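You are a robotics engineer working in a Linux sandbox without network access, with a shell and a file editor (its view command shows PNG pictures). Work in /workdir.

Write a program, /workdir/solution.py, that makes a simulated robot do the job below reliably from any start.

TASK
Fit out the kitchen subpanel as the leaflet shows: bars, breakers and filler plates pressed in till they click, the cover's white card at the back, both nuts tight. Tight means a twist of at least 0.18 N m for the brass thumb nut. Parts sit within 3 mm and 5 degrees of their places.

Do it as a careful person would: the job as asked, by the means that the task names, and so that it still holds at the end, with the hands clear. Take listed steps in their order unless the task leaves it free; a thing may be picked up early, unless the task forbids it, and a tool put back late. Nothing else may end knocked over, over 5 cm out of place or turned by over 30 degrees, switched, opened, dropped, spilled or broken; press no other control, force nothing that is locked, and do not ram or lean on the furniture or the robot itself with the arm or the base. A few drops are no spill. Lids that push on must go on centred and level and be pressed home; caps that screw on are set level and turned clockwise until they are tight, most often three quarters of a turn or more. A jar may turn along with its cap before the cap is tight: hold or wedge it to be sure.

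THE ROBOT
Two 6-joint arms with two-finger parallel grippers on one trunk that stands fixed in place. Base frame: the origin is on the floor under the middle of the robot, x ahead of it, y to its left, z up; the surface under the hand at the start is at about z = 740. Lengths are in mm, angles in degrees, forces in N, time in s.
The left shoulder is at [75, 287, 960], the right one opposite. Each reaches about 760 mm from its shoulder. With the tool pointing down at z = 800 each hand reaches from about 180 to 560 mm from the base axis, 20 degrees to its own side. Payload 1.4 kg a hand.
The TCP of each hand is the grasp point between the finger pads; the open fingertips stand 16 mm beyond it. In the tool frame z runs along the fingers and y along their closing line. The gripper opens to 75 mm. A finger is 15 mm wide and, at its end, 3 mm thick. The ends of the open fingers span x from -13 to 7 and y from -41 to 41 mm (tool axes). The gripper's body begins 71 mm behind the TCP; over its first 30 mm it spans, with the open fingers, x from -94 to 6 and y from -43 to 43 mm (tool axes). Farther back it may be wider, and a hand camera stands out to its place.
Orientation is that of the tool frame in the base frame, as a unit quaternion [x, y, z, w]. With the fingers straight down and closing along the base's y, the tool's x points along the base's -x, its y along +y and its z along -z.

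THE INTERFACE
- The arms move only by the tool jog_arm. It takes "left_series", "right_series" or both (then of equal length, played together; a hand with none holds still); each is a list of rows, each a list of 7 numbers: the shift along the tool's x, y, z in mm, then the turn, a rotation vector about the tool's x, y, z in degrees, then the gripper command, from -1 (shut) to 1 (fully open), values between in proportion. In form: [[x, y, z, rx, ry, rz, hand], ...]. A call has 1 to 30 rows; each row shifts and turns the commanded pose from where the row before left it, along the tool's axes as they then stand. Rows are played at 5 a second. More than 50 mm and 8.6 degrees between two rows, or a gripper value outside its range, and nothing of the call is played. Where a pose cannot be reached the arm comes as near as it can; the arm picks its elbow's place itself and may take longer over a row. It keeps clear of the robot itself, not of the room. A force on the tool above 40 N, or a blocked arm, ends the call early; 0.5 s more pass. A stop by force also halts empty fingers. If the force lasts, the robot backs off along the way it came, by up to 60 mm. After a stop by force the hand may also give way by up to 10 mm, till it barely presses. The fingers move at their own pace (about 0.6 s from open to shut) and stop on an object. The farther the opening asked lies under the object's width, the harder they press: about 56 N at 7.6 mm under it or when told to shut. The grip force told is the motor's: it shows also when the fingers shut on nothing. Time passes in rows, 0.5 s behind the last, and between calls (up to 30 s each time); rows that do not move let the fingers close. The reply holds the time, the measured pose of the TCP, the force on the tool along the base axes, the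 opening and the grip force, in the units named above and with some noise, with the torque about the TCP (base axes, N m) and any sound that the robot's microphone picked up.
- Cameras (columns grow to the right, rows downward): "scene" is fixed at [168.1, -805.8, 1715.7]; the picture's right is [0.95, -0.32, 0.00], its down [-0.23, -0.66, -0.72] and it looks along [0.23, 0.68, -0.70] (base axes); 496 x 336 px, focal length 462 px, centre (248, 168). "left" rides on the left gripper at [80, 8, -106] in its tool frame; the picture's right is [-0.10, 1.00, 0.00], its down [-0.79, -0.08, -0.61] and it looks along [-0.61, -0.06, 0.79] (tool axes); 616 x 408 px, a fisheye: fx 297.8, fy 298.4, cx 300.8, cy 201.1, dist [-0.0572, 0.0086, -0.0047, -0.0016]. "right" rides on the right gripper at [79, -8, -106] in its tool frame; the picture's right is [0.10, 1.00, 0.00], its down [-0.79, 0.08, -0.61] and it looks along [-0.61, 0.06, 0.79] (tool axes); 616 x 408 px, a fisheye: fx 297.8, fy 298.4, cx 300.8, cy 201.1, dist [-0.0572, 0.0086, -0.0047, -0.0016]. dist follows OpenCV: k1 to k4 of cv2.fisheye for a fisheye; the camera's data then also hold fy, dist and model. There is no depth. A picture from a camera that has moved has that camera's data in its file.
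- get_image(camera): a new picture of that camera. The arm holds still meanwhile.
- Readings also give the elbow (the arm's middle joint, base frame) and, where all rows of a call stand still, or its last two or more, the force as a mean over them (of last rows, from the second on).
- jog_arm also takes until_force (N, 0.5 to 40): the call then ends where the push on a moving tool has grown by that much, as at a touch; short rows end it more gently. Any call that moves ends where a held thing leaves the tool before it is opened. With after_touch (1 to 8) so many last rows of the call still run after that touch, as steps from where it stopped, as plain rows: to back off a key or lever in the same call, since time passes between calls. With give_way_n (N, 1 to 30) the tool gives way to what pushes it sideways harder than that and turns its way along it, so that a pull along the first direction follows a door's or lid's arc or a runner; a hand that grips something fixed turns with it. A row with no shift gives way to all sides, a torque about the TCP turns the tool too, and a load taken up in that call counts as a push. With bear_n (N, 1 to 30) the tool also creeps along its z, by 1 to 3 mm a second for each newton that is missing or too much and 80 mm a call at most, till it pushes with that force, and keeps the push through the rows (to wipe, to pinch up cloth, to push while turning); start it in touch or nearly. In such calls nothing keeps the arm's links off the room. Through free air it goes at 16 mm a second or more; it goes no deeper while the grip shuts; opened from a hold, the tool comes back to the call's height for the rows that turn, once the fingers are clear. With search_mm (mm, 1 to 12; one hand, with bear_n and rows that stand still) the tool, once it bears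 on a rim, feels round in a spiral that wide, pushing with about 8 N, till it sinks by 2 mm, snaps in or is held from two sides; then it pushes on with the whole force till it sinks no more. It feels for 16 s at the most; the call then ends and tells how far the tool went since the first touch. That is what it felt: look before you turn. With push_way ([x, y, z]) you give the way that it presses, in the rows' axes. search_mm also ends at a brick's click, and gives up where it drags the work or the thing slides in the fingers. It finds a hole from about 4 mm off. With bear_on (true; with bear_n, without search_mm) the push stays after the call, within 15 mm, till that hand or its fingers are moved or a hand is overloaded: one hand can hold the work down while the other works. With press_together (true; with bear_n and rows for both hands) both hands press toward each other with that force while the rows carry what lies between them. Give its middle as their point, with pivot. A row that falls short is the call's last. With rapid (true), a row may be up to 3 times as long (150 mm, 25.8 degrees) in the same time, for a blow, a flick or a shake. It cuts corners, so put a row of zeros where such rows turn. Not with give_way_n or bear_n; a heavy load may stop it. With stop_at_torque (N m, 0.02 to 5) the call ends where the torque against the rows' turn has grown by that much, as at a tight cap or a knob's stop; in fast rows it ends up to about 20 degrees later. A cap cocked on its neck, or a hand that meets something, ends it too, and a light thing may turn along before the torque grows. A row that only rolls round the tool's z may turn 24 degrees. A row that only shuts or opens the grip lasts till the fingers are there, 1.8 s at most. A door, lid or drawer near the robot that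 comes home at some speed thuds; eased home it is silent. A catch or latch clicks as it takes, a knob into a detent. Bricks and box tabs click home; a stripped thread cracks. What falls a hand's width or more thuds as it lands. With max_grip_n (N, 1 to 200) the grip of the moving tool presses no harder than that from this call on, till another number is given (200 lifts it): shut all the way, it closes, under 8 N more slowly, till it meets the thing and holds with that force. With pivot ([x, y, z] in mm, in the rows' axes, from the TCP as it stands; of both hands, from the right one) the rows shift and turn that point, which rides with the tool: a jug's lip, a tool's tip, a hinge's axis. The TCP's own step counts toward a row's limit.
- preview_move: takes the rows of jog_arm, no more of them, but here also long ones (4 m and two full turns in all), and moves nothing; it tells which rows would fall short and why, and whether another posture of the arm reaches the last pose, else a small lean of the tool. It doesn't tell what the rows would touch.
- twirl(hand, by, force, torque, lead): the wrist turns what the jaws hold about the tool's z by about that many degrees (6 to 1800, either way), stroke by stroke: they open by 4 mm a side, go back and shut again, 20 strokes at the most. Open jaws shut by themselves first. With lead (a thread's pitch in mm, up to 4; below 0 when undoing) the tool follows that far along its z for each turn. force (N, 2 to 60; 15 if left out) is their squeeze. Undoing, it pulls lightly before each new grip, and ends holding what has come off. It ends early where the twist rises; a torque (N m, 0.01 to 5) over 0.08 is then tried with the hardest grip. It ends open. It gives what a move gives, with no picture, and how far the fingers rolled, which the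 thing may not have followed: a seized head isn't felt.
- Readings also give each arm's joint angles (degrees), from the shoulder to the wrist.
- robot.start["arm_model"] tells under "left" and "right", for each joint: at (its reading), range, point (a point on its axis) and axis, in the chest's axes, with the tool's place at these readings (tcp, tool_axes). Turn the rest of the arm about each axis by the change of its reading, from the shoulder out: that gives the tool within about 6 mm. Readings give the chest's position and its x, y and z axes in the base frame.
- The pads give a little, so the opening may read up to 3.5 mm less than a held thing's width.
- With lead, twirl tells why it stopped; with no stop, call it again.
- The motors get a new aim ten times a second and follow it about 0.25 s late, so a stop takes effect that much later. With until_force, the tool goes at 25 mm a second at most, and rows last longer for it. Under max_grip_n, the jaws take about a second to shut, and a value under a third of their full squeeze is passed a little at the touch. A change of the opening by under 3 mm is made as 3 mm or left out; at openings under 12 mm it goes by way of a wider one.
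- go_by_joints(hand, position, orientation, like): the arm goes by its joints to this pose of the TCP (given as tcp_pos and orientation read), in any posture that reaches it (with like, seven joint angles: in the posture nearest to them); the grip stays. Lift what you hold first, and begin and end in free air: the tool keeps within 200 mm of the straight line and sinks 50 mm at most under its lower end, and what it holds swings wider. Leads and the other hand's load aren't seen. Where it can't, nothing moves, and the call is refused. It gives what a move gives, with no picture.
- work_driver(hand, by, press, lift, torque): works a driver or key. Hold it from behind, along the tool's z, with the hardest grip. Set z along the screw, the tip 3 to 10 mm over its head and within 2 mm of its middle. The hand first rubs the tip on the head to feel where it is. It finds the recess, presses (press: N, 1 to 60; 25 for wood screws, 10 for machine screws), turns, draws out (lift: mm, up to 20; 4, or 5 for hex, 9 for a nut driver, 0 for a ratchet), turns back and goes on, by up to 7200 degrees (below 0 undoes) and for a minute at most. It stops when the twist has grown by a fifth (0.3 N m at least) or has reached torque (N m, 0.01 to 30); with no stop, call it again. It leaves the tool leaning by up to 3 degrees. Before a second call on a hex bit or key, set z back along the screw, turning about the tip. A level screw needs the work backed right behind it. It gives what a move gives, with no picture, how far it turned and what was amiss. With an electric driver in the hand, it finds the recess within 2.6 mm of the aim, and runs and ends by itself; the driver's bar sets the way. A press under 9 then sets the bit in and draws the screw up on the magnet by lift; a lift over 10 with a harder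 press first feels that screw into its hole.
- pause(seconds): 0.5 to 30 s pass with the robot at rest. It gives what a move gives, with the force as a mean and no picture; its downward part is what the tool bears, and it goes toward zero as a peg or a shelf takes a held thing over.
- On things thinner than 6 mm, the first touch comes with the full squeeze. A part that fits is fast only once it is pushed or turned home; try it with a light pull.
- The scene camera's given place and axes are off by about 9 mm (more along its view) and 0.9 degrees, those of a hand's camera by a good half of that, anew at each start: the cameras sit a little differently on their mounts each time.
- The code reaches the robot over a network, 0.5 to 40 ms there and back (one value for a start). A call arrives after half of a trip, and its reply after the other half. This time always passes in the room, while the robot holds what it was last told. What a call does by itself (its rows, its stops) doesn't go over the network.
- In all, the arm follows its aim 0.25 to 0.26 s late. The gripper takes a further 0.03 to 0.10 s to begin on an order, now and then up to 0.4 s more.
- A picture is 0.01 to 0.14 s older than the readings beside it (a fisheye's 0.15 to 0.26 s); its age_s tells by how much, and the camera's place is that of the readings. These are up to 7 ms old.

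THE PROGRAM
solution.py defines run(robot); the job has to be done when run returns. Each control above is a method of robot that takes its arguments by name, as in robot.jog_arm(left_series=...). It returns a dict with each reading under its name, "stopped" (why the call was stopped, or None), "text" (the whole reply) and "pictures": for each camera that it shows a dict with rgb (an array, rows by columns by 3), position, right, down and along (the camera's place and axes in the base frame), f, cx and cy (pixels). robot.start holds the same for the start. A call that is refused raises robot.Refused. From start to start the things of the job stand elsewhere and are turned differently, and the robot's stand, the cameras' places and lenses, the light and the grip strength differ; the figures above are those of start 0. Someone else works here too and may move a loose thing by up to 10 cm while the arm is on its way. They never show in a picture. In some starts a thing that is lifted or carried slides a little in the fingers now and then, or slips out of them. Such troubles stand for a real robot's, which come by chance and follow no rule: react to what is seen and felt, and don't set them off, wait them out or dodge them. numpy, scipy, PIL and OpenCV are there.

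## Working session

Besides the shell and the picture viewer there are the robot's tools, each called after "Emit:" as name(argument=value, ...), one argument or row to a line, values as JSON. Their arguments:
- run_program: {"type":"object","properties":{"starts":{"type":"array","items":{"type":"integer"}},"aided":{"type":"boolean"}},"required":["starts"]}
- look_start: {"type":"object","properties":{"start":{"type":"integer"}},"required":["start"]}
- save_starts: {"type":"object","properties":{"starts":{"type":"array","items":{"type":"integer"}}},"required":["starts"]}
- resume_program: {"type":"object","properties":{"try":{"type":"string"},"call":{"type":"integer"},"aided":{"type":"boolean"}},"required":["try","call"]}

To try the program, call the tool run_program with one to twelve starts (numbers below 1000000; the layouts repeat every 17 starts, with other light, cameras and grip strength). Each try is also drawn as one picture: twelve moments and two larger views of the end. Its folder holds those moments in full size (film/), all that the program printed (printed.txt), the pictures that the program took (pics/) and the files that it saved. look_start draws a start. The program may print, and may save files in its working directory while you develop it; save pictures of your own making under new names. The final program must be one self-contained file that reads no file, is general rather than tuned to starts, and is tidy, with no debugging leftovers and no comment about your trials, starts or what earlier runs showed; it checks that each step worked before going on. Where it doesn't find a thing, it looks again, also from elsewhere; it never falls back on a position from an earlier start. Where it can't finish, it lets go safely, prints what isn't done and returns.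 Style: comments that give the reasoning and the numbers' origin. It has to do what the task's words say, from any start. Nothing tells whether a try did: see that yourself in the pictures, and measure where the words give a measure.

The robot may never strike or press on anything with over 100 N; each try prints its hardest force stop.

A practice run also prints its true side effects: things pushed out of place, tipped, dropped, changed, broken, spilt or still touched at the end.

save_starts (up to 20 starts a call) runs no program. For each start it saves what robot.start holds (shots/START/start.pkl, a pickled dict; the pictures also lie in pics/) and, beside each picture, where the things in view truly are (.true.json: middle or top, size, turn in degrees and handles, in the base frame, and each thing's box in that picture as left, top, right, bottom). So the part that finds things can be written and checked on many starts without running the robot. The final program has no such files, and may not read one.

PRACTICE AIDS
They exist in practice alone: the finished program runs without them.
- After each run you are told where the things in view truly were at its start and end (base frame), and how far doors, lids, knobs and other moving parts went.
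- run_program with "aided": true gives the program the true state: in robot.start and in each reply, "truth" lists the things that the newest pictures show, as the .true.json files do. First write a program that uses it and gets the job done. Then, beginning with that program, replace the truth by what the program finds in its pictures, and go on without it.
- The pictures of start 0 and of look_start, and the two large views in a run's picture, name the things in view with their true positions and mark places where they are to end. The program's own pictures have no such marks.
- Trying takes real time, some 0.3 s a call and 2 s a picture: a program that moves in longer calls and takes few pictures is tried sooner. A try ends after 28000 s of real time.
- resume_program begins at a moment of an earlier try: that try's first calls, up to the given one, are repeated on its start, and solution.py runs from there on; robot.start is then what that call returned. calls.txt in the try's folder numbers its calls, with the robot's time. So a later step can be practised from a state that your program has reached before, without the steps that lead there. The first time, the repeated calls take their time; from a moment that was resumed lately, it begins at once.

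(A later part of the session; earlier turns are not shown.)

```bash
cd /workdir; grep -v "^    look" runs/025_start5/log.txt | cut -c1-170 | head -230
```

```text
 SURVEY [0 t0 c0]
   choose True cover [397. 429. 753.] yaw-176 tilt0
   choose True leaflet [665. 162. 872.] yaw-7 tilt0
   choose True red breaker [393. -72. 782.] yaw-90 tilt0
   choose True red breaker [ 282. -203.  783.] yaw-91 tilt0
   choose True blue breaker [ 282. -148.  782.] yaw-90 tilt0
   choose True blue breaker [ 281. -259.  783.] yaw-91 tilt0
   choose True green breaker [ 393. -124.  783.] yaw-90 tilt0
   choose True yellow breaker [ 393. -177.  783.] yaw-90 tilt0
   choose True black breaker [281. -80. 782.] yaw-91 tilt1
   choose True carrier [ 377. -168.  749.] yaw-0 tilt0
   choose True neutral bar [ 468. -122.  760.] yaw90 tilt0
   choose True ground bar [ 542. -209.  756.] yaw117 tilt82
   choose True filler [ 383. -274.  757.] yaw90 tilt0
   choose True filler [ 384. -224.  757.] yaw90 tilt0
   choose True nut [ 462. -246.  761.] yaw29 tilt71
   choose True nut [527. -22. 748.] yaw-144 tilt0
 surveyed [30 t47 c53] [] [(array([-0.5,  0.7, -0.5,  0.5, -0.2, -0.3]), array([-0.2, -0.7])), (array([-0.3,  0.6,  0.4,  1.4, -0.3, -1.6]), array([-0.3, -0.8]))]
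INSTALL neutral bar [30 t47 c53] 370MB
  plan 0.0s neutral bar [ 468. -122.  760.] yaw90 tilt0 left fam0 tilt30>30 skew0 FINAL
  take [30 t47 c54]
    reconsider True neutral bar [ 468. -122.  760.] yaw90 tilt0 by 0/0
  took False w29.5/15.8 False
 RECOVER [33 t85 c55] ['yellow breaker', 'neutral bar', 'green breaker', 'red breaker', 'black breaker']
  plan 0.0s neutral bar [ 468. -123.  760.] yaw90 tilt0 left fam0 tilt30>30 skew0 FINAL
  take [40 t99 c57]
    down [ 0.4 -0.8  0.7  0.2  0.2  0. ] [-2.  3.  1.]
  took True w15.2/15.8 [-0.4 -0.3 -1.9 -0.1 -1.   0.4]
  plan 0.0s neutral bar [ 448. -105.  842.] yaw89 tilt3 left fam-1 tilt28>29 skew0 FINAL
  insert [51 t117 c59] tilt29
    follow enclosure
    bear 5 [-3.  1.  4.] False
      ! 65  heard: snap
    bear 26 [-10.   6.  25.] True
INSTALL ground bar [70 t141 c63] 470MB
  plan 0.1s ground bar [ 543. -209.  755.] yaw116 tilt81 right fam3 tilt42>40 skew0 [ 487. -141.  748.] up1.0
  take [70 t141 c63]
    down [-0.8  0.2 -0.3 -0.1 -0.1 -0. ] [-1. -0.  1.]
 SETBACK [79 t155 c65] the fingers closed to 62 mm on the ground bar, not 60
 RECOVER [79 t155 c65] ['nut']
   choose True nut [ 461. -245.  757.] yaw11 tilt0
  plan 0.1s ground bar [ 544. -211.  755.] yaw116 tilt82 right fam3 tilt42>40 skew0 [ 464. -194.  749.] up1.0
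  take [86 t166 c67]
    down [ 0.6  0.9  0.4 -0.2 -0.1  0.1] [-1.  1.  1.]
 SETBACK [94 t177 c68] the fingers closed to 62 mm on the ground bar, not 60
  plan 0.5s ground bar [ 544. -210.  755.] yaw116 tilt81 right fam2 tilt10>0 skew0 [ 486. -152.  756.] up0.0
  take [94 t177 c69]
      ! 102  right hand out of reach, approached as far as the arm can: row 1 (row 1: joint 4 at its end (1 is at the shoulder); short by 4.0 mm and 1.0 degrees)
 SETBACK [103 t189 c70] the hand didn't get down
  plan 0.5s ground bar [ 545. -212.  755.] yaw115 tilt81 right fam2 tilt10>10 skew0 [ 486. -153.  757.] up0.0
  take [103 t189 c70]
      ! 104  right hand out of reach, approached as far as the arm can: row 1 (row 1: joint 4 at its end (1 is at the shoulder); short by 22.0 mm and 0.0 degrees)
      ! 105  right hand out of reach, approached as far as the arm can: row 1 (row 1: joint 4 at its end (1 is at the shoulder); short by 12.0 mm and 0.0 degrees)
      ! 106  right hand out of reach, approached as far as the arm can: row 1 (row 1: joint 4 at its end (1 is at the shoulder); short by 12.0 mm and 1.0 degrees)
    reconsider False ground bar [ 543. -214.  753.] yaw89 tilt1 by 3/84
  took False w35.5/22.0 False
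 RECOVER [107 t192 c71] ['nut']
      ! 108  right hand out of reach, approached as far as the arm can: row 1 (row 1: joint 4 at its end (1 is at the shoulder); short by 12.0 mm and 0.0 degrees)
    follow ground bar
  plan 0.0s ground bar [ 545. -213.  751.] yaw89 tilt1 right fam1 tilt9>10 skew0 FINAL
  take [114 t205 c73]
    down [ 0.3  0.4  1.7 -0.1  0.2  0. ] [ 1. -1.  0.]
  took True w11.5/12.2 [ 0.3 -0.1 -1.3  0.1 -1.4  0.1]
  plan 0.0s ground bar [ 544. -213.  861.] yaw89 tilt1 right fam-1 tilt9>8 skew0 FINAL
  insert [125 t216 c75] tilt8
    bear 5 [-0. -0.  4.] False
      ! 138  heard: snap
    bear 26 [-4. -7. 21.] True
INSTALL black breaker [143 t238 c78] 470MB
  plan 0.0s black breaker [283. -80. 782.] yaw-90 tilt1 left fam1 tilt1>1 skew0 FINAL
  take [143 t238 c78]
    down [ 0.5 -0.4  0.5 -0.1 -0.3  0.1] [ 0. -1.  0.]
  took True w37.0/36.6 [-1.4 -0.   0.3  0.2  0.1  0.2]
  plan 0.0s black breaker [283. -82. 871.] yaw-91 tilt1 left fam-1 tilt1>0 skew0 FINAL
  insert [153 t256 c81] tilt0
    bear 5 [-0. -0.  3.] False
      ! 172  heard: snap
    bear 26 [-6.  2. 24.] True
INSTALL red breaker [177 t283 c86] 470MB
  plan 0.0s red breaker [394. -71. 782.] yaw-91 tilt0 left fam0 tilt10>10 skew0 FINAL
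  take [177 t283 c86]
    down [-0.1 -0.3 -0.5  0.1 -0.2 -0.1] [-2.  1.  0.]
  took True w41.2/41.8 [0.3 0.1 0.7 0.1 0.5 0.1]
  plan 0.0s red breaker [384. -61. 868.] yaw-91 tilt2 left fam-1 tilt9>11 skew0 FINAL
  insert [187 t297 c88] tilt11
    bear 5 [-1. -0.  6.] False
      ! 209  heard: snap
    bear 26 [-5.  2. 25.] True
INSTALL red breaker [214 t326 c93] 470MB
  plan 0.0s red breaker [ 282. -203.  782.] yaw-91 tilt0 right fam0 tilt30>30 skew0 FINAL
  take [214 t326 c93]
    down [-0.6 -0.  -0.2  0.2 -0.1  0. ] [-1. -0.  2.]
  took True w41.2/41.8 [-0.3 -0.2  0.1 -0.2  0.1 -0.1]
  plan 0.0s red breaker [ 275. -206.  878.] yaw-91 tilt1 right fam-1 tilt30>30 skew0 FINAL
  insert [224 t342 c96] tilt30
    bear 5 [-2. -2.  3.] False
      ! 238  heard: snap
    bear 26 [ -8. -13.  21.] True
INSTALL yellow breaker [243 t367 c100] 470MB
  plan 0.0s yellow breaker [ 392. -177.  783.] yaw-91 tilt0 right fam0 tilt30>30 skew0 FINAL
  take [243 t367 c101]
    down [-0.6  0.4 -0.5 -0.  -0.1 -0.2] [-0.  1.  1.]
  took True w41.2/41.8 [-0.5 -0.1  0.4  0.4  0.8  0.3]
  plan 0.0s yellow breaker [ 388. -177.  875.] yaw-91 tilt1 right fam-1 tilt30>30 skew0 FINAL
  insert [252 t379 c104] tilt30
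    bear 5 [-0. -1.  4.] False
    bear 26 [ -7. -12.  20.] False
    bear 5 [-1. -2.  3.] False
      ! 296 stopped in row 11 (right hand): the force on the tool passed its limit at 54 N (the readings are from after the stop); the commanded pose is now the measured 
 SETBACK [296 t427 c115] stopped in row 11 (right hand): the force on the tool passed its limit at 54 N (the readings are from after the stop); the commanded pose is now 
  plan 0.0s yellow breaker [354. 149. 781.] yaw-83 tilt0 right fam-1 tilt33>32 skew0 FINAL
  insert [296 t427 c115] tilt32
      ! 297  heard: pop
    bear 5 [ 1. -1.  4.] False
    bear 26 [ -6. -13.  21.] False
    bear 5 [-2. -2.  2.] False
      ! 322  heard: snap
    bear 30 [-10. -17.  23.] True
INSTALL blue breaker [327 t464 c121] 470MB
  plan 0.0s blue breaker [ 282. -148.  782.] yaw-91 tilt0 left fam1 tilt10>10 skew0 FINAL
  take [327 t464 c122]
    down [-0.9  0.1  0.  -0.1 -0.2  0.1] [ 2. -4.  0.]
  took True w17.8/17.6 [ 0.7 -0.1 -0.2  0.6  0.   0.3]
  plan 0.0s blue breaker [ 283. -150.  878.] yaw-91 tilt2 left fam-1 tilt11>10 skew0 FINAL
  insert [339 t484 c124] tilt10
    bear 5 [-0.  0.  5.] False
      ! 357  heard: snap
    bear 26 [-7.  4. 24.] True
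INSTALL green breaker [362 t511 c130] 470MB
  plan 0.0s green breaker [ 393. -124.  782.] yaw-91 tilt0 right fam0 tilt20>20 skew0 FINAL
  take [362 t511 c130]
    down [-0.3  1.   0.6 -0.4  0.   0.2] [-1.  0.  0.]
  took True w41.2/41.8 [ 0.6 -0.2 -0.5  0.2  0.1  0. ]
  plan 0.0s green breaker [ 390. -123.  878.] yaw-90 tilt1 right fam-1 tilt20>20 skew0 FINAL
  insert [372 t527 c133] tilt20
    bear 5 [-3. -5.  3.] False
      ! 386  heard: snap
    bear 26 [-6. -9. 19.] True
INSTALL blue breaker [391 t550 c138] 470MB
  plan 0.0s blue breaker [ 280. -259.  782.] yaw-91 tilt1 right fam0 tilt10>10 skew0 FINAL
  take [391 t550 c138]
    down [ 0.9 -0.2 -1.  -0.2  0.   0.2] [-0. -1.  1.]
  took True w41.2/41.8 [-0.8 -0.1  0.5  0.1 -0.2  0.1]
  plan 0.0s blue breaker [ 277. -259.  878.] yaw-91 tilt1 right fam-1 tilt10>9 skew0 FINAL
  insert [400 t561 c140] tilt9
    bear 5 [0. 2. 3.] False
      ! 413  heard: snap
    bear 26 [-1. -3. 20.] True
INSTALL cover [418 t584 c144] 470MB
  plan 0.1s cover [400. 427. 752.] yaw-177 tilt0 left fam2 tilt0>0 skew0 FINAL
  take [418 t584 c145]
    down [ 0.5 -0.2  1.   0.1  0.  -0. ] [ 0.  1. -2.]
  took True w20.5/21.2 [-0.5 -0.8  0.3  3.8  0.4 -0.1]
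  plan 0.0s cover [377. 421. 835.] yaw-177 tilt8 left fam-1 tilt5>4 skew0 FINAL
  insert [430 t602 c147] tilt4
    bear 5 [ 1. -1.  0.] False
INSTALL nut [455 t640 c162] 470MB
  plan 0.8s nut [528. -23. 748.] yaw-141 tilt3 left fam3 tilt9>10 skew0 FINAL
  take [455 t640 c163]
    follow carrier
    follow carrier
 SETBACK [463 t652 c165] the hand didn't get down
  plan 0.9s nut [530. -23. 748.] yaw-140 tilt0 left fam5 tilt30>30 skew0 FINAL
  take [463 t652 c166]
    reconsider True nut [530. -23. 748.] yaw-140 tilt0 by 0/0
  took False w39.5/25.2 False
 RECOVER [466 t660 c167] ['nut']
   choose True nut [524. -26. 754.] yaw-48 tilt90
  plan 1.6s nut [524. -26. 754.] yaw-48 tilt90 left fam12 tilt27>20 skew0 [412.  42. 809.] up0.0
  take [474 t676 c172]
    down [ 0.8 -0.6  0.6  0.   0.1 -0.1] [ 0. -1.  0.]
  took True w16.2/16.0 [ 0.9 -0.  -0.4  0.1 -0.1 -0.1]
  plan 1.3s nut [521. -25. 856.] yaw-45 tilt89 left fam-1 tilt27>20 skew0 [436.   5. 809.] up0.0
  set_down [484 t694 c175]
    down [-1.7  0.5 -2.4  0.2 -0.2 -0.1] [-3.  1.  4.]
    reconsider True nut [435.  14. 811.] yaw13 tilt90 by 0/0
  lies nut [435.  14. 811.] yaw13 tilt90 [ 0.9 -1.7  0.6 -0.2 -0.1 -0.2]
 RECOVER [496 t708 c178] ['nut']
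   choose True nut [407.   6. 810.] yaw14 tilt90
  plan 1.7s nut [407.   6. 810.] yaw14 tilt90 right fam12 tilt8>5 skew0 [397.  27. 809.] up0.0
  take [502 t719 c183]
    down [ 0.8  0.6 -1.1  0.1 -0.  -0.1] [ 5.  3. -0.]
  took True w16.2/16.0 [ 0.  -0.6  0.1  0.5  0.2 -0.6]
  plan 1.6s nut [402.   4. 858.] yaw13 tilt91 right fam-1 tilt7>5 skew0 [332.   8. 809.] up0.0
  set_down [512 t737 c188]
    down [ 0.3 -0.  -2.9  0.2  0.2 -0. ] [-3. -2.  4.]
    follow nut
  lies nut [320.  11. 812.] yaw28 tilt91 [-9.1 -0.2  0.6 -0.3  1.  -0. ]
  plan 1.0s nut [320.  11. 812.] yaw28 tilt91 left fam5 tilt51>40 skew0 FINAL
  take [524 t751 c192]
    down [ 0.9  0.6 -0.4 -0.   0.4 -0. ] [-0. -0.  0.]
    follow nut
  took True w25.2/25.2 [2.9 0.3 0.2 0.1 3.  0.2]
  plan 0.9s nut [318.  18. 852.] yaw29 tilt85 left fam-1 tilt48>37 skew0 FINAL
  insert [534 t768 c196] tilt37
    bear 5 [-2. -2.  7.] False
  stroke left 28 tilt0 z20.3
    down [ 0.5 -0.5 -0.2 -0.1  0.  -0.2] [-2. -0. -0.]
    turned True h6.4 left 1 off [ 1.2 -0.6 -0.7] [-2.  2. -0.] Tz0.06 24.5
    turned True h5.7 left 1 off [ 0.6 -1.7 -1.6] [ 3. -0. -0.] Tz0.00 24.8
    turned True h4.9 left 0 off [ 1.2 -0.  -0.6] [ 2. -1.  0.] Tz0.02 25.0
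    turned True h4.3 left 0 off [ 1.2  0.  -1.1] [2. 1. 0.] Tz0.00 25.0
    turned True h3.5 left 1 off [1.5 0.8 0.5] [ 2. -0.  1.] Tz0.04 24.8
    turned True h2.9 left 0 off [ 1.   0.5 -1.4] [1. 2. 1.] Tz0.05 24.8
    turned True h2.4 left 0 off [ 0.9  1.4 -0.7] [4. 0. 0.] Tz0.04 25.2
    turned True h1.9 left 1 off [ 1.3  0.8 -0.3] [1. 0. 1.] Tz0.03 25.0
    turned True h1.2 left 1 off [ 0.9  1.2 -0.6] [ 2. -0. -1.] Tz0.03 24.5
    turned True h0.5 left 0 off [ 1.1  2.  -1.5] [ 3.  1. -1.] Tz0.02 25.0
      ! 609 stopped in row 21 (left hand): the torque grew by the amount asked; the commanded pose is now the measured one 
    turned False h-0.0 left 51 off [ 0.3  1.8 -0.3] [-0.  1.  0.] Tz-0.03 25.0
INSTALL nut [611 t961 c210] 575MB
  plan 1.1s nut [ 460. -246.  758.] yaw11 tilt2 right fam5 tilt8>10 skew0 FINAL
  take [611 t961 c211]
    down [-0.8 -0.1  0.8  0.   0.  -0. ] [ 0.  0. -1.]
  took True w25.0/25.2 [ 0.1 -0.   0.7 -0.   0.9 -0. ]
  plan 1.1s nut [ 461. -246.  854.] yaw11 tilt1 right fam-1 tilt10>9 skew0 FINAL
  insert [624 t978 c214] tilt9
    bear 5 [ 1. -0.  4.] False
    bear 5 [-0. -1.  5.] False
    bear 5 [2. 1. 4.] False
  stroke left 28 tilt0 z20.3
    down [ 1.1  0.8  2.  -0.3 -0.   0.2] [ 2. -1. -1.]
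    turned True h6.6 left 0 off [ 1.   0.3 -2.5] [ 3. -3.  0.] Tz0.03 24.8
    turned True h6.0 left 0 off [ 1.  -0.2 -0.4] [ 1. -1.  0.] Tz0.03 25.0
    turned True h5.2 left 1 off [ 1.2  0.1 -1.1] [ 2. -1.  0.] Tz0.06 25.0
    turned True h4.8 left 1 off [1.4 0.4 0. ] [ 2. -2. -0.] Tz0.03 24.5
    turned True h4.3 left 1 off [ 0.9  0.1 -0.2] [ 2. -1.  0.] Tz0.08 25.0
    turned True h3.5 left 1 off [ 1.3  0.4 -0.4] [ 4. -4. -0.] Tz0.06 25.0
    turned True h2.9 left 1 off [ 1.8  1.6 -0.6] [ 1. -2. -0.] Tz0.04 24.8
    turned True h2.2 left 1 off [1.8 1.2 1.1] [ 3. -2.  0.] Tz-0.03 24.8
```

View /workdir/runs/025_start5/film.png

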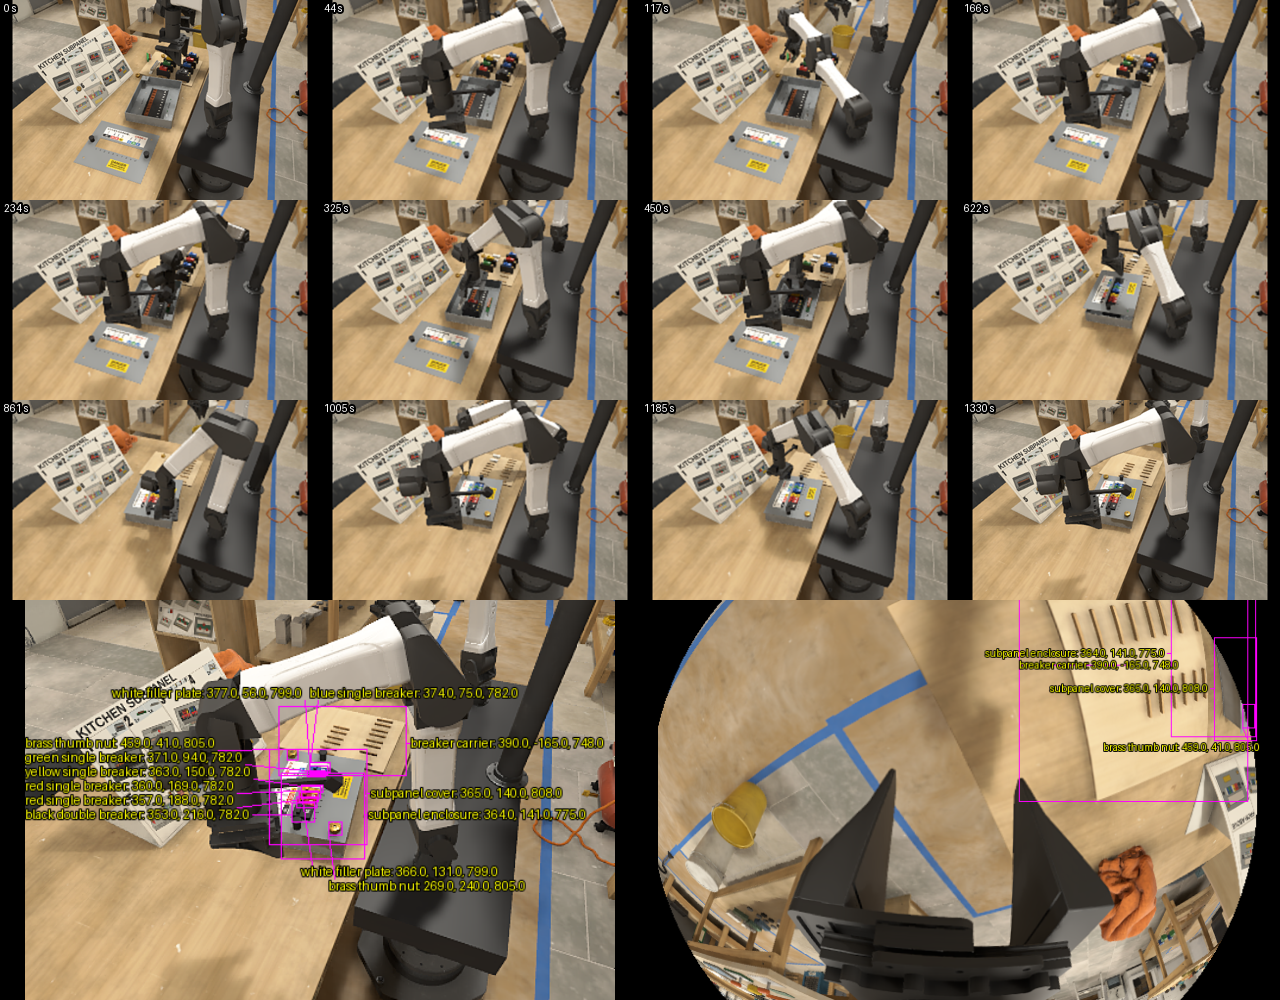

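```bash
cd /workdir; ls -la --time-style=full-iso runs/025_start5/ck_0030* runs/025_start5/ck_0418* runs/025_start5/log.txt runs/025_start1/log.txt | cut -c30-; grep -v "^    look" runs/025_start5/log.txt | cut -c1-150 | tail -n +231; echo ======; grep -v "^    look\|turned True\|choose True" runs/025_start1/log.txt | cut -c1-150 | head -190 | grep -v "take \[\|  down \[\|heard: snap\|bear 5"
```

```text
74 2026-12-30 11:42:07.903407658 +0000 runs/025_start1/log.txt
08 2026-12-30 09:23:37.365318897 +0000 runs/025_start5/ck_0030_neutralbar.pkl
41 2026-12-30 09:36:35.296536258 +0000 runs/025_start5/ck_0418_cover.pkl
51 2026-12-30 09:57:15.183177664 +0000 runs/025_start5/log.txt
    turned True h1.6 left 1 off [1.7 1.5 1.3] [ 0. -0.  0.] Tz-0.02 25.2
    turned True h1.0 left 0 off [ 0.8  0.  -0.7] [ 2. -2. -1.] Tz-0.03 25.0
      ! 741 stopped in row 22 (left hand): the torque grew by the amount asked; the commanded pose is now the measured one 
    turned False h0.6 left 46 off [0.3 1.9 0.6] [ 2. -2.  1.] Tz-0.14 24.5
      ! 747 stopped in row 3 (left hand): the torque grew by the amount asked; the commanded pose is now the measured one 
    turned False h0.2 left 163 off [ 1.   1.2 -0.2] [ 2. -1.  0.] Tz-0.08 24.5
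INSTALL filler [749 t1218 c238] 575MB
  plan 0.0s filler [ 384. -224.  756.] yaw90 tilt1 right fam0 tilt20>20 skew0 FINAL
  take [749 t1218 c238]
    down [-0.6 -1.  -0.3 -0.2  0.  -0.1] [1. 0. 1.]
  took True w47.8/48.8 [ 0.2 -0.  -0.2  0.   1.  -0.1]
  plan 0.0s filler [ 382. -225.  855.] yaw90 tilt1 right fam-1 tilt20>21 skew0 FINAL
  insert [760 t1235 c240] tilt21
    bear 5 [2. 0. 4.] False
      ! 787  heard: snap
    bear 26 [-5. -7. 18.] True
INSTALL filler [792 t1270 c249] 575MB
  plan 0.0s filler [ 383. -274.  756.] yaw90 tilt2 right fam0 tilt8>10 skew0 FINAL
  take [792 t1270 c249]
    down [-0.8  0.8  1.  -0.3 -0.1  0.1] [-1. -0.  0.]
  took True w48.0/48.8 [-0.1 -0.3 -1.7 -0.2 -0.9 -0.1]
  plan 0.0s filler [ 382. -274.  856.] yaw90 tilt1 right fam-1 tilt10>9 skew0 FINAL
  insert [801 t1281 c251] tilt9
    bear 5 [2. 0. 5.] False
    bear 5 [1. 1. 4.] False
      ! 836  heard: snap
    bear 30 [-3. -5. 22.] True
END [842 t1330 c262] [(array([-0.2, -0.1,  0.1,  3.1, -0.3, -0.4]), array([-0.2, -0.7])), (array([-0.3,  0.5, -0.1,  2.2, -0.6, -1.5]), array([ 0.1, -
======
 SURVEY [0 t0 c0]
 surveyed [30 t47 c54] [] [(array([-0.2, -0.2, -0. , -1.5,  1.8, -0.3]), array([ 0.2, -0.8])), (array([ 0.4,  3.1, -1.4, -2.1, -1.4,  4.9]), array([-0
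INSTALL neutral bar [30 t47 c54] 375MB
  plan 0.0s neutral bar [ 497. -168.  760.] yaw-90 tilt0 right fam0 tilt10>10 skew0 FINAL
  took True w15.2/15.8 [ 1.4  0.   0.3  0.   0.9 -0.1]
  plan 0.0s neutral bar [ 495. -169.  854.] yaw-89 tilt2 right fam-1 tilt10>11 skew0 FINAL
  insert [39 t86 c57] tilt11
    bear 26 [-4. -8. 21.] True
INSTALL ground bar [55 t108 c59] 375MB
  plan 0.7s ground bar [ 571. -247.  756.] yaw26 tilt88 right fam2 tilt21>30 skew0 [355. 198. 748.] up0.0
    follow ground bar
  took True w23.3/22.0 [ 3.2 -0.5 -4.5  0.4  2.2 -0.7]
  plan 0.3s ground bar [ 565. -248.  858.] yaw28 tilt88 None
  plan 2.9s ground bar [ 565. -248.  858.] yaw28 tilt88 None
  PUT BACK [64 t119 c64]
    bear 3 [-0. -0.  2.] True
 SETBACK [70 t133 c65] no way to bring it to its place
 RECOVER [70 t133 c65] ['ground bar']
  plan 0.2s ground bar [ 573. -248.  756.] yaw27 tilt88 right fam3 tilt49>40 skew0 [ 492. -270.  749.] up1.0
 SETBACK [86 t155 c67] the fingers closed to 62 mm on the ground bar, not 60
  plan 0.2s ground bar [ 573. -247.  756.] yaw27 tilt89 right fam3 tilt49>40 skew0 [ 512. -138.  748.] up1.0
  took True w59.2/60.0 [-1.5  0.2 -0.6 -0.  -0.8 -0.3]
  plan 0.1s ground bar [ 574. -247.  859.] yaw28 tilt89 right fam-1 tilt49>41 skew0 [ 502. -263.  749.] up1.0
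  set_down [96 t166 c68]
  lies ground bar [ 503. -262.  760.] yaw-16 tilt0 [ 0.5  1.7  0.6  0.   0.1 -0.5]
  plan 0.0s ground bar [ 503. -262.  760.] yaw-16 tilt0 right fam0 tilt0>0 skew0 FINAL
  took True w15.2/15.8 [ 2.6  0.2  0.   0.4 -1.  -0.8]
  plan 0.0s ground bar [ 502. -260.  855.] yaw-16 tilt1 right fam-1 tilt0>1 skew0 FINAL
  insert [117 t190 c71] tilt1
    bear 30 [-4. -6. 25.] True
INSTALL black breaker [166 t238 c81] 396MB
  plan 0.0s black breaker [ 311. -128.  782.] yaw-89 tilt1 right fam1 tilt1>0 skew0 FINAL
  took True w37.0/36.6 [ 0.5 -0.2 -1.   0.1 -0.5 -0.1]
  plan 0.0s black breaker [ 311. -129.  879.] yaw-90 tilt0 right fam-1 tilt1>0 skew0 FINAL
  insert [176 t250 c84] tilt0
    bear 26 [-2. -3. 21.] True
INSTALL red breaker [192 t272 c87] 396MB
  plan 0.0s red breaker [ 422. -117.  782.] yaw-90 tilt0 left fam0 tilt20>20 skew0 FINAL
  took True w41.4/41.8 [-1.  -0.  -0.1  0.2  0.1 -0.3]
  plan 0.0s red breaker [ 412. -107.  868.] yaw-89 tilt1 left fam-1 tilt20>20 skew0 FINAL
  insert [202 t289 c90] tilt20
    bear 26 [-2.  5. 25.] True
INSTALL red breaker [236 t326 c99] 396MB
  plan 0.0s red breaker [ 312. -252.  783.] yaw-89 tilt0 right fam0 tilt0>0 skew0 FINAL
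  took True w41.1/41.8 [ 0.2  0.1 -0.4  0.  -0.1  0. ]
  plan 0.0s red breaker [ 311. -253.  880.] yaw-89 tilt1 right fam-1 tilt1>0 skew0 FINAL
  insert [246 t340 c101] tilt0
    bear 26 [ 3. -0. 20.] True
      ! 262 stopped in row 1 (right hand): the force on the tool passed its limit at 40 N (the readings are from after the stop); the commanded pose i
 SETBACK [262 t362 c104] stopped in row 1 (right hand): the force on the tool passed its limit at 40 N (the readings are from after the stop); the com
INSTALL yellow breaker [262 t362 c104] 396MB
  plan 0.0s yellow breaker [ 423. -224.  782.] yaw-89 tilt0 right fam0 tilt0>0 skew0 FINAL
  took True w41.4/41.8 [-0.4  0.4 -0.7  0.1 -0.1 -0.1]
  plan 0.0s yellow breaker [ 421. -225.  877.] yaw-90 tilt1 right fam-1 tilt1>0 skew0 FINAL
  insert [272 t374 c106] tilt0
    follow yellow breaker
    bear 26 [ 2. -1. 20.] True
INSTALL blue breaker [291 t398 c111] 396MB
  plan 0.0s blue breaker [ 312. -197.  782.] yaw-89 tilt0 right fam1 tilt10>10 skew0 FINAL
  took True w17.8/17.6 [ 0.5  0.  -0.6 -0.5 -0.2 -0.2]
  plan 0.0s blue breaker [ 309. -198.  880.] yaw-90 tilt1 right fam-1 tilt9>10 skew0 FINAL
  insert [300 t409 c113] tilt10
    bear 26 [ 0. -1. 21.] True
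INSTALL green breaker [316 t431 c117] 396MB
  plan 0.0s green breaker [ 422. -171.  783.] yaw-90 tilt0 right fam0 tilt10>10 skew0 FINAL
  took True w41.4/41.8 [-0.5  0.1  0.   0.2 -0.1 -0.2]
  plan 0.0s green breaker [ 421. -172.  876.] yaw-89 tilt1 right fam-1 tilt10>10 skew0 FINAL
  insert [325 t445 c119] tilt10
    bear 26 [-1. -2. 20.] True
INSTALL blue breaker [343 t467 c122] 396MB
  plan 0.0s blue breaker [ 313. -308.  782.] yaw-89 tilt1 right fam0 tilt21>20 skew0 FINAL
  took True w41.4/41.8 [ 0.5  0.2 -0.6 -0.   0.4 -0.1]
  plan 0.0s blue breaker [ 311. -307.  881.] yaw-89 tilt1 right fam-1 tilt21>20 skew0 FINAL
  insert [352 t478 c123] tilt20
    bear 26 [-2. -3. 20.] False
    bear 30 [-2. -5. 22.] True
INSTALL cover [400 t530 c133] 396MB
  plan 0.2s cover [400. 441. 752.] yaw-18 tilt0 left fam1 tilt0>0 skew0 FINAL
  took True w20.4/21.2 [-0.7 -0.8 -0.5  2.5 -0.3 -0.3]
  plan 0.0s cover [410. 440. 841.] yaw-18 tilt3 left fam-1 tilt1>3 skew0 FINAL
  insert [411 t546 c136] tilt3
INSTALL nut [434 t579 c148] 457MB
  plan 1.0s nut [560.   7. 748.] yaw-11 tilt2 right fam2 tilt29>30 skew0 FINAL
  took True w24.8/25.2 [-0.4  0.2 -1.8 -0.1 -1.2  0. ]
  plan 1.2s nut [558.   3. 849.] yaw-11 tilt0 right fam-1 tilt29>29 skew0 FINAL
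  insert [444 t595 c153] tilt29
 SETBACK [448 t601 c155] the enclosure isn't where it was
 RECOVER [448 t601 c155] ['enclosure']
   choose False enclosure [369.  49. 775.] yaw4 tilt0
   choose False enclosure [369.  49. 775.] yaw4 tilt0
   choose False enclosure [369.  49. 775.] yaw4 tilt0
 SURVEY [455 t608 c173]
   choose False enclosure [369.  49. 775.] yaw4 tilt0
   choose False enclosure [369.  49. 775.] yaw4 tilt0
   choose False enclosure [369.  49. 775.] yaw4 tilt0
   choose False enclosure [369.  49. 775.] yaw4 tilt0
   choose False enclosure [369.  49. 775.] yaw4 tilt0
   choose False enclosure [369.  49. 775.] yaw4 tilt0
   choose False enclosure [369.  49. 775.] yaw4 tilt0
   choose False enclosure [369.  49. 775.] yaw4 tilt0
   choose False enclosure [369.  49. 775.] yaw4 tilt0
 surveyed [498 t735 c238] ['enclosure'] [(array([-0.1, -0.1, -0.2, -1. ,  1.9, -0.1]), array([ 0.1, -0.7])), (array([ 0.7,  0.6,  0.8, -2.3, -1.4,  4.
 SETBACK [498 t735 c238] the enclosure isn't found
 RECOVER [498 t735 c238] ['enclosure']
   choose False enclosure [369.  49. 775.] yaw3 tilt0
  plan 0.9s nut [ 256. -468. 1002.] yaw-74 tilt29 right fam-1 tilt0>29 skew0 FINAL
  insert [505 t762 c251] tilt29
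  stroke left 28 tilt0 z20.3
      ! 581 stopped in row 22 (left hand): the torque grew by the amount asked; the commanded pose is now the measured one 
    turned False h0.7 left 46 off [ 0.2 -0.3 -0.5] [-1.  1. -1.] Tz-0.05 25.2
      ! 587 stopped in row 3 (left hand): the torque grew by the amount asked; the commanded pose is now the measured one 
    turned False h0.3 left 162 off [ 0.4 -0.  -1.3] [ 2. -1.  0.] Tz-0.04 25.2
INSTALL nut [589 t975 c264] 467MB
  plan 1.2s nut [ 514. -313.  757.] yaw-19 tilt1 right fam8 tilt1>0 skew0 FINAL
  took True w24.8/25.2 [ 0.3 -0.2 -2.7 -0.2  0.9 -0. ]
  plan 1.1s nut [ 511. -311.  854.] yaw-21 tilt2 right fam-1 tilt1>1 skew0 FINAL
  insert [601 t992 c268] tilt1
  stroke right 28 tilt0 z20.3
      ! 678 stopped in row 23 (right hand): the torque grew by the amount asked; the commanded pose is now the measured one 
    turned False h1.2 left 46 off [-2.2 -1.2 -0.4] [-2.  0. -0.] Tz-0.02 24.8
      ! 683 stopped in row 3 (right hand): the torque grew by the amount asked; the commanded pose is now the measured one 
    turned False h1.0 left 159 off [-1.9  0.4 -0.4] [ 0. -0.  1.] Tz-0.08 24.4
      ! 688 stopped in row 3 (right hand): the torque grew by the amount asked; the commanded pose is now the measured one 
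    turned False h1.0 left 160 off [-1.6 -0.3 -0.8] [0. 1. 1.] Tz-0.09 24.4
      ! 693 stopped in row 3 (right hand): the torque grew by the amount asked; the commanded pose is now the measured one 
    turned False h0.7 left 160 off [-1.1  0.1 -0.9] [0. 0. 1.] Tz-0.05 24.8
      ! 699 stopped in row 3 (right hand): the torque grew by the amount asked; the commanded pose is now the measured one 
    turned False h0.7 left 160 off [-2.1 -0.1  0.1] [-1. -0.  1.] Tz-0.06 24.4
INSTALL filler [701 t1210 c287] 467MB
  plan 0.0s filler [ 415. -271.  757.] yaw90 tilt1 right fam0 tilt19>20 skew0 FINAL
  took True w47.7/48.8 [ 0.3 -0.  -0.1 -0.2  1.1 -0.2]
  plan 0.0s filler [ 414. -271.  854.] yaw91 tilt1 right fam-1 tilt20>21 skew0 FINAL
```

```bash
cd /workdir; awk '/INSTALL filler/{f=1} f' runs/025_start1/log.txt | cut -c1-210 | head -75
```

```text
INSTALL filler [701 t1210 c287] 467MB
  plan 0.0s filler [ 415. -271.  757.] yaw90 tilt1 right fam0 tilt19>20 skew0 FINAL
  take [701 t1210 c287]
    look 704 r d1.3/0.2 cov:24/180 enc:83/20 
    look 706 r d0.6/0.2 enc:76/47 
    down [ 0.3 -0.6 -0.5  0.2  0.   0.1] [-0. -1.  1.]
    look 711 r d0.6/0.1 cov:29/119 enc:85/33 fil:62/73 bla:19/20 hand[-0.9 -0.   0.4  0.1  1.1  0.3]
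  took True w47.7/48.8 [ 0.3 -0.  -0.1 -0.2  1.1 -0.2]
  plan 0.0s filler [ 414. -271.  854.] yaw91 tilt1 right fam-1 tilt20>21 skew0 FINAL
  insert [711 t1223 c290] tilt21
    look 713 r d0.9/0.0 blu:8/38 gre:11/43 blu:10/48 yel:17/66 red:17/18 fil:35/72 hand[ 0.  0. -0.  0.  0.  0.] rel[-1.8 -0.2 64.2  0.2 -0.2  0.3] F[-3. -5. -1.] TRUE[-20.5  -0.4  63.5] 0.0/1
    look 715 r d1.1/0.2 blu:4/72 gre:12/40 blu:10/50 yel:15/39 red:7/21 bla:12/65 fil:31/72 hand[ 0.  0. -0.  0.  0.  0.] rel[ 1.   1.9 34.   0.2  0.1 -0. ] F[-0.  1. -1.] TRUE[-18.4   2.5  33.5] 0.0/1
    look 717 r d0.2/0.0 blu:4/80 gre:10/42 blu:9/50 yel:2/21 red:12/34 bla:13/66 fil:29/73 hand[ 0.  0. -0.  0.  0.  0.] rel[-0.2 -0.3 25.6  0.2  0.1  0. ] F[ 1. -1.  0.] TRUE[-18.5  -0.5  24.5] 0.0/1
    look 719 r d0.5/0.1 blu:5/80 gre:10/47 blu:9/50 yel:2/21 red:13/34 bla:13/66 fil:30/73 hand[ 0.  0. -0.  0.  0.  0.] rel[ 0.2 -0.4 25.  -0.  -0.  -0.1] F[-1. -0.  3.] TRUE[-18.5  -0.5  24.5] 0.0/1
    bear 5 [0. 0. 6.] False
    look 721 r d0.3/0.0 blu:5/72 gre:10/42 blu:9/50 yel:2/21 red:12/34 bla:13/66 fil:31/73 hand[ 0.  0. -0.  0.  0.  0.] rel[ 0.7 -0.1 24.9  0.1 -0.1 -0.1] F[0. 0. 6.] TRUE[-17.5  -0.6  24.5] 0.0/1
    look 725 r d0.8/0.1 blu:5/81 gre:10/47 blu:9/50 yel:2/23 red:14/32 bla:13/66 fil:31/73 hand[ 0.  0. -0.  0.  0.  0.] rel[ 0.9 -0.4 25.5 -0.  -0.1 -0.1] F[ 0. -0.  0.] TRUE[-17.5  -0.6  24.5] 0.0/1
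    look 727 r d0.4/0.1 blu:5/81 gre:10/48 blu:9/50 yel:2/21 red:13/34 bla:14/66 fil:27/73 hand[ 0.  0. -0.  0.  0.  0.] rel[ 0.5 -0.3 25.   0.  -0.1 -0.1] F[-1. -1.  2.] TRUE[-17.5  -0.6  24.5] 0.0/1
    bear 5 [0. 0. 7.] False
    look 729 r d0.5/0.1 blu:6/73 gre:10/49 blu:9/50 yel:1/21 red:14/33 bla:16/65 fil:30/73 hand[ 0.  0. -0.  0.  0.  0.] rel[ 0.9 -0.1 24.9 -0.  -0.4 -0. ] F[0. 0. 7.] TRUE[-17.5   0.4  24.5] 0.0/1
    look 733 r d0.6/0.1 blu:6/72 gre:10/48 blu:9/49 yel:2/23 red:12/32 bla:12/66 fil:29/73 hand[ 0.  0. -0.  0.  0.  0.] rel[ 0.   0.7 26.5  0.2  0.1  0.1] F[ 0. -1. -1.] TRUE[-18.5   0.5  25.5] 0.0/1
    look 735 r d0.6/0.0 blu:5/81 gre:11/42 blu:9/50 yel:1/21 red:13/34 bla:13/65 fil:28/73 hand[ 0.  0. -0.  0.  0.  0.] rel[ 0.4  1.2 24.9  0.3 -0.1 -0.1] F[ 0. -0.  2.] TRUE[-18.4   1.5  24.5] 0.0/1
    look 737 r d0.3/0.1 blu:6/81 gre:11/48 blu:9/49 yel:1/21 red:14/33 bla:12/66 fil:31/74 hand[ 0.  0. -0.  0.  0.  0.] rel[-0.1  1.2 25.  -0.1 -0.9  0.1] F[1. 3. 5.] TRUE[-18.4   1.5  24.5] 0.0/1
    look 740 r d0.8/0.2 blu:6/67 gre:14/43 blu:11/53 yel:2/19 red:18/40 bla:11/65 fil:30/64 hand[ 0.  0. -0.  0.  0.  0.] rel[-2.3  1.8 25.4  0.1  0.2  0.2] F[1. 1. 1.] TRUE[-21.4   1.6  24.5] 0.0/0
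    look 742 r d0.6/0.1 blu:5/79 gre:8/47 blu:9/49 yel:1/19 red:16/46 bla:15/87 fil:28/62 hand[ 0.  0. -0.  0.  0.  0.] rel[-2.   1.7 24.8  0.2  0.2  0. ] F[0. 0. 2.] TRUE[-21.4   1.6  24.5] 0.0/1
    look 744 r d0.3/0.0 blu:4/81 gre:12/38 blu:8/50 yel:1/19 red:19/38 bla:13/65 fil:29/61 hand[ 0.  0. -0.  0.  0.  0.] rel[-2.3  1.8 24.9  0.2 -0.   0.2] F[2. 4. 5.] TRUE[-21.4   1.6  24.5] 0.0/1
    look 747 r d0.5/0.0 blu:6/74 gre:10/41 blu:8/50 yel:1/22 red:13/36 bla:17/66 fil:28/66 hand[ 0.  0. -0.  0.  0.  0.] rel[-1.7 -2.  26.  -0.4  0.3 -0.2] F[-0. -1. -1.] TRUE[-20.6  -1.4  25.5] 0.0/0
    look 749 r d0.1/0.0 blu:6/70 gre:11/42 blu:9/49 yel:2/21 red:13/34 bla:13/65 fil:29/73 hand[ 0.  0. -0.  0.  0.  0.] rel[ 0.1  1.  24.8  0.3 -0.1 -0.1] F[0. 1. 0.] TRUE[-18.4   1.5  24.5] 0.0/1
    look 751 r d0.4/0.1 blu:5/81 gre:12/42 blu:9/49 yel:3/21 red:13/34 bla:13/66 fil:30/73 hand[ 0.  0. -0.  0.  0.  0.] rel[ 0.3  1.1 24.8  0.2 -0.4  0.3] F[1. 2. 5.] TRUE[-18.4   1.5  24.5] 0.0/1
    bear 5 [0. 2. 6.] False
    look 753 r d0.6/0.1 blu:6/76 gre:11/40 blu:10/50 yel:1/21 red:17/44 bla:16/65 fil:28/72 hand[ 0.  0. -0.  0.  0.  0.] rel[ 0.7  1.2 24.8  0.5 -0.6  0.4] F[0. 2. 6.] TRUE[-18.4   1.5  24.5] 0.0/1
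    look 757 r d0.4/0.1 blu:5/81 gre:11/40 blu:9/50 yel:5/24 red:11/32 bla:13/66 fil:29/73 hand[ 0.  0. -0.  0.  0.  0.] rel[ 0.5  1.  26.3  0.1 -0.1  0.1] F[-2. -1.  0.] TRUE[-18.4   1.5  25.5] 0.0/1
    look 759 r d0.4/0.1 blu:6/80 gre:13/41 blu:11/53 yel:7/23 red:15/32 bla:12/66 fil:31/72 hand[ 0.  0. -0.  0.  0.  0.] rel[ 1.7  2.1 24.9  0.3 -0.4  0. ] F[0. 1. 2.] TRUE[-17.4   2.4  24.5] 0.0/1
    look 761 r d0.4/0.1 blu:5/81 gre:12/39 blu:10/53 yel:6/24 red:11/32 bla:11/66 fil:29/72 hand[ 0.  0. -0.  0.  0.  0.] rel[ 2.6  2.3 24.7  0.5 -0.1  0.2] F[-1. -0.  2.] TRUE[-16.4   2.4  24.5] 0.0/1
    look 764 r d0.5/0.1 blu:5/72 gre:11/40 blu:9/50 yel:2/22 red:14/37 bla:14/66 fil:30/66 hand[ 0.  0. -0.  0.  0.  0.] rel[-0.3 -1.9 24.9 -0.3  0.6 -0.1] F[-2. -1. -1.] TRUE[-19.6  -1.5  24.5] 0.0/0
    look 766 r d0.7/0.1 blu:5/80 gre:10/49 blu:9/49 yel:3/23 red:13/33 bla:17/66 fil:29/73 hand[ 0.  0. -0.  0.  0.  0.] rel[ 1.9 -1.6 24.7 -0.4  0.  -0.2] F[-0. -0. -0.] TRUE[-16.6  -1.6  24.5] 0.0/1
    look 768 r d1.2/0.2 blu:5/81 gre:10/48 blu:9/49 yel:5/23 red:13/32 bla:13/66 fil:31/73 hand[ 0.  0. -0.  0.  0.  0.] rel[ 3.1 -0.8 24.7 -0.2 -0.2  0.1] F[1. 0. 1.] TRUE[-14.5   0.3  24.5] 0.0/1
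    look 771 r d0.9/0.2 blu:5/81 gre:10/49 blu:9/50 yel:2/23 red:12/33 bla:14/66 fil:29/73 hand[ 0.  0. -0.  0.  0.  0.] rel[ 1.4  0.6 25.2  0.1  0.1  0. ] F[0. 0. 0.] TRUE[-17.5   0.4  24.5] 0.0/0
    look 773 r d0.1/0.0 blu:6/80 gre:10/49 blu:9/50 yel:6/22 red:12/32 bla:13/66 fil:30/73 hand[ 0.  0. -0.  0.  0.  0.] rel[ 2.4  1.2 24.6  0.5 -0.1 -0. ] F[ 0. -2.  1.] TRUE[-16.4   1.4  24.5] 0.0/1
    look 775 r d0.4/0.0 blu:6/81 gre:10/49 blu:9/50 yel:8/23 red:12/32 bla:12/65 fil:28/72 hand[ 0.  0. -0.  0.  0.  0.] rel[ 2.5  1.4 24.7  0.3 -0.4  0.1] F[1. 1. 3.] TRUE[-16.4   1.4  24.5] 0.0/1
    bear 5 [-0. -1.  5.] False
    look 777 r d0.5/0.0 blu:6/76 gre:11/48 blu:10/50 yel:7/24 red:12/31 bla:13/65 fil:26/71 hand[ 0.  0. -0.  0.  0.  0.] rel[ 3.3  2.2 24.8  0.9 -0.9  0.2] F[-0. -1.  5.] TRUE[-15.4   2.3  24.5] 0.0/2
    look 781 r d0.6/0.1 blu:5/82 gre:11/42 blu:9/50 yel:3/21 red:17/45 bla:14/66 fil:29/73 hand[ 0.  0. -0.  0.  0.  0.] rel[ 1.  -0.6 24.8  0.1 -0.1 -0.2] F[-1. -1. -0.] TRUE[-17.5  -0.6  24.5] 0.0/0
    look 783 r d0.6/0.1 blu:6/69 gre:11/40 blu:10/52 yel:2/21 red:17/40 bla:14/66 fil:29/74 hand[ 0.  0. -0.  0.  0.  0.] rel[ 1.3 -0.4 24.7  0.1 -0.1 -0.1] F[-0.  0.  1.] TRUE[-17.5  -0.6  24.5] 0.0/1
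    look 785 r d0.4/0.1 blu:6/72 gre:10/49 blu:9/50 yel:3/21 red:17/45 bla:17/66 fil:29/75 hand[ 0.  0. -0.  0.  0.  0.] rel[ 0.7 -0.5 24.6  0.1 -0.1 -0. ] F[2. 2. 4.] TRUE[-17.5  -0.6  24.5] 0.0/1
    look 788 r d0.5/0.1 blu:6/72 gre:10/40 blu:8/51 yel:2/20 red:16/48 bla:18/66 fil:28/69 hand[ 0.  0. -0.  0.  0.  0.] rel[-1.5 -3.  25.  -0.4  0.3 -0.1] F[-0. -0.  0.] TRUE[-19.6  -2.5  24.5] 0.0/0
    look 790 r d0.3/0.1 blu:6/69 gre:11/40 blu:9/51 yel:2/22 red:14/37 bla:18/66 fil:30/75 hand[ 0.  0. -0.  0.  0.  0.] rel[ 0.4 -1.8 24.8  0.  -0.1  0. ] F[-1. -2.  1.] TRUE[-18.6  -1.5  24.5] 0.0/0
    bear 5 [0. 0. 6.] False
    look 792 r d0.9/0.2 blu:6/72 gre:11/39 blu:10/50 yel:3/22 red:17/45 bla:17/65 fil:31/74 hand[ 0.  0. -0.  0.  0.  0.] rel[ 0.7 -1.1 24.6  0.3 -0.3  0.1] F[0. 0. 6.] TRUE[-18.5  -0.5  24.5] 0.0/1
    look 796 r d0.5/0.1 blu:6/81 gre:11/48 blu:9/50 yel:10/25 red:11/30 bla:12/66 fil:30/73 hand[ 0.  0. -0.  0.  0.  0.] rel[ 1.5  1.4 27.   0.2 -0.2 -0.1] F[-1. -2. -1.] TRUE[-16.4   1.4  26.5] 0.0/1
    look 798 r d0.4/0.0 blu:6/80 gre:11/48 blu:10/50 yel:2/21 red:12/36 bla:12/65 fil:29/64 hand[ 0.  0. -0.  0.  0.  0.] rel[ 0.5  1.7 24.6 -0.1 -0.1 -0. ] F[-1. -2.  1.] TRUE[-18.4   1.5  24.5] 0.0/0
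    bear 5 [ 0. -1.  6.] False
    look 800 r d0.8/0.1 blu:7/72 gre:11/48 blu:10/50 yel:2/21 red:13/34 bla:12/64 fil:29/72 hand[ 0.  0. -0.  0.  0.  0.] rel[ 1.   1.8 24.5 -0.  -0.1 -0. ] F[ 0. -1.  6.] TRUE[-18.4   1.5  24.5] 0.0/0
 SETBACK [802 t1323 c316] it doesn't go home
  plan 0.1s filler [360.  49. 825.] yaw4 tilt0 right fam-1 tilt21>21 skew0 [364.   4. 797.] up1.0
  set_down [802 t1323 c316]
    look 805 r d0.9/0.2 cov:49/368 enc:53/20 bla:15/67 yel:9/35 red:15/33 blu:6/44 red:10/38 gre:9/20 blu:10/40 fil:33/73 hand[ 0.  0. -0.  0.  0.  0.]
    look 807 r d0.7/0.2 enc:70/16 bla:11/79 red:12/22 red:12/41 blu:10/34 fil:35/68 hand[ 0.  0. -0.  0.  0.  0.]
    down [-0.3 -0.5 -0.7 -0.1  0.1 -0.1] [ 1.  2. -0.]
    look 813 r d0.6/0.1 cov:49/352 enc:71/20 bla:13/67 yel:10/57 red:12/28 red:9/32 blu:4/75 gre:6/38 blu:14/31 
  lies filler [365.   4. 804.] yaw99 tilt2 [ 0.5 -0.8 -0.9  0.4 -1.5  0.1]
  plan 0.0s filler [365.   4. 804.] yaw99 tilt2 left fam0 tilt2>0 skew0 FINAL
  take [813 t1336 c319]
    look 816 l d2.4/0.3 yel:8/32 blu:14/33 gre:14/36 red:15/30 bla:15/65 red:13/36 blu:15/33 
    look 818 l d0.8/0.1 yel:12/40 blu:10/48 red:15/32 gre:12/43 red:13/36 bla:14/63 blu:12/48 
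    down [-0.1 -0.1  0.1  0.   0.1 -0.2] [ 0.  0. -0.]
    look 823 l d0.6/0.1 yel:9/33 blu:14/34 red:15/30 gre:16/35 bla:16/65 red:13/35 blu:16/37 fil:59/51 hand[ 0.  -0.1  0.2  0.1 -1.4  0.1]
  took True w48.1/48.8 [-0.1  0.1 -0.3  0.1  1.3 -0.1]
  plan 0.0s filler [364.   5. 853.] yaw99 tilt2 left fam-1 tilt1>1 skew0 FINAL
  insert [823 t1353 c322] tilt1
    look 825 l d1.1/0.2 cov:48/355 blu:11/72 gre:17/34 blu:15/47 yel:28/46 red:10/23 bla:17/62 fil:46/67 hand[ 0.2  0.  -0.2 -0.   1.   0.4] rel[ 0.8  0.8 60.6 -0.1  0.8 -0.1] F[-1. -0.  0.] TRUE[-19.5  -0.5  6
    look 827 l d0.8/0.1 cov:39/348 blu:10/82 gre:19/42 blu:16/53 yel:13/25 red:15/33 bla:18/63 fil:56/71 hand[ 0.  -0.   0.1  0.   0.2 -0.1] rel[-1.5  0.5 36.5  0.2  0.9  0.2] F[0. 0. 0.] TRUE[-17.5  -0.6  36.5
    look 829 l d0.9/0.1 cov:39/361 blu:12/85 gre:20/40 blu:16/54 red:17/30 red:16/33 bla:21/66 fil:47/65 hand[-0.2 -0.1 -0.3 -0.2 -0.1 -0. ] rel[ 1.1  0.3 24.7 -0.2 -0.6  0.1] F[ 0. -1.  0.] TRUE[-20.5  -0.4  2
    look 831 l d0.7/0.1 cov:40/360 blu:12/85 gre:19/39 blu:16/53 red:18/31 red:18/34 bla:21/58 fil:48/65 hand[-0.1 -0.  -0.1  0.  -0.   0. ] rel[ 0.2 -0.2 24.1  0.2 -0.2  0.2] F[ 1. -1.  2.] TRUE[-19.5   0.5  2
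    bear 5 [ 1. -1.  5.] False
```

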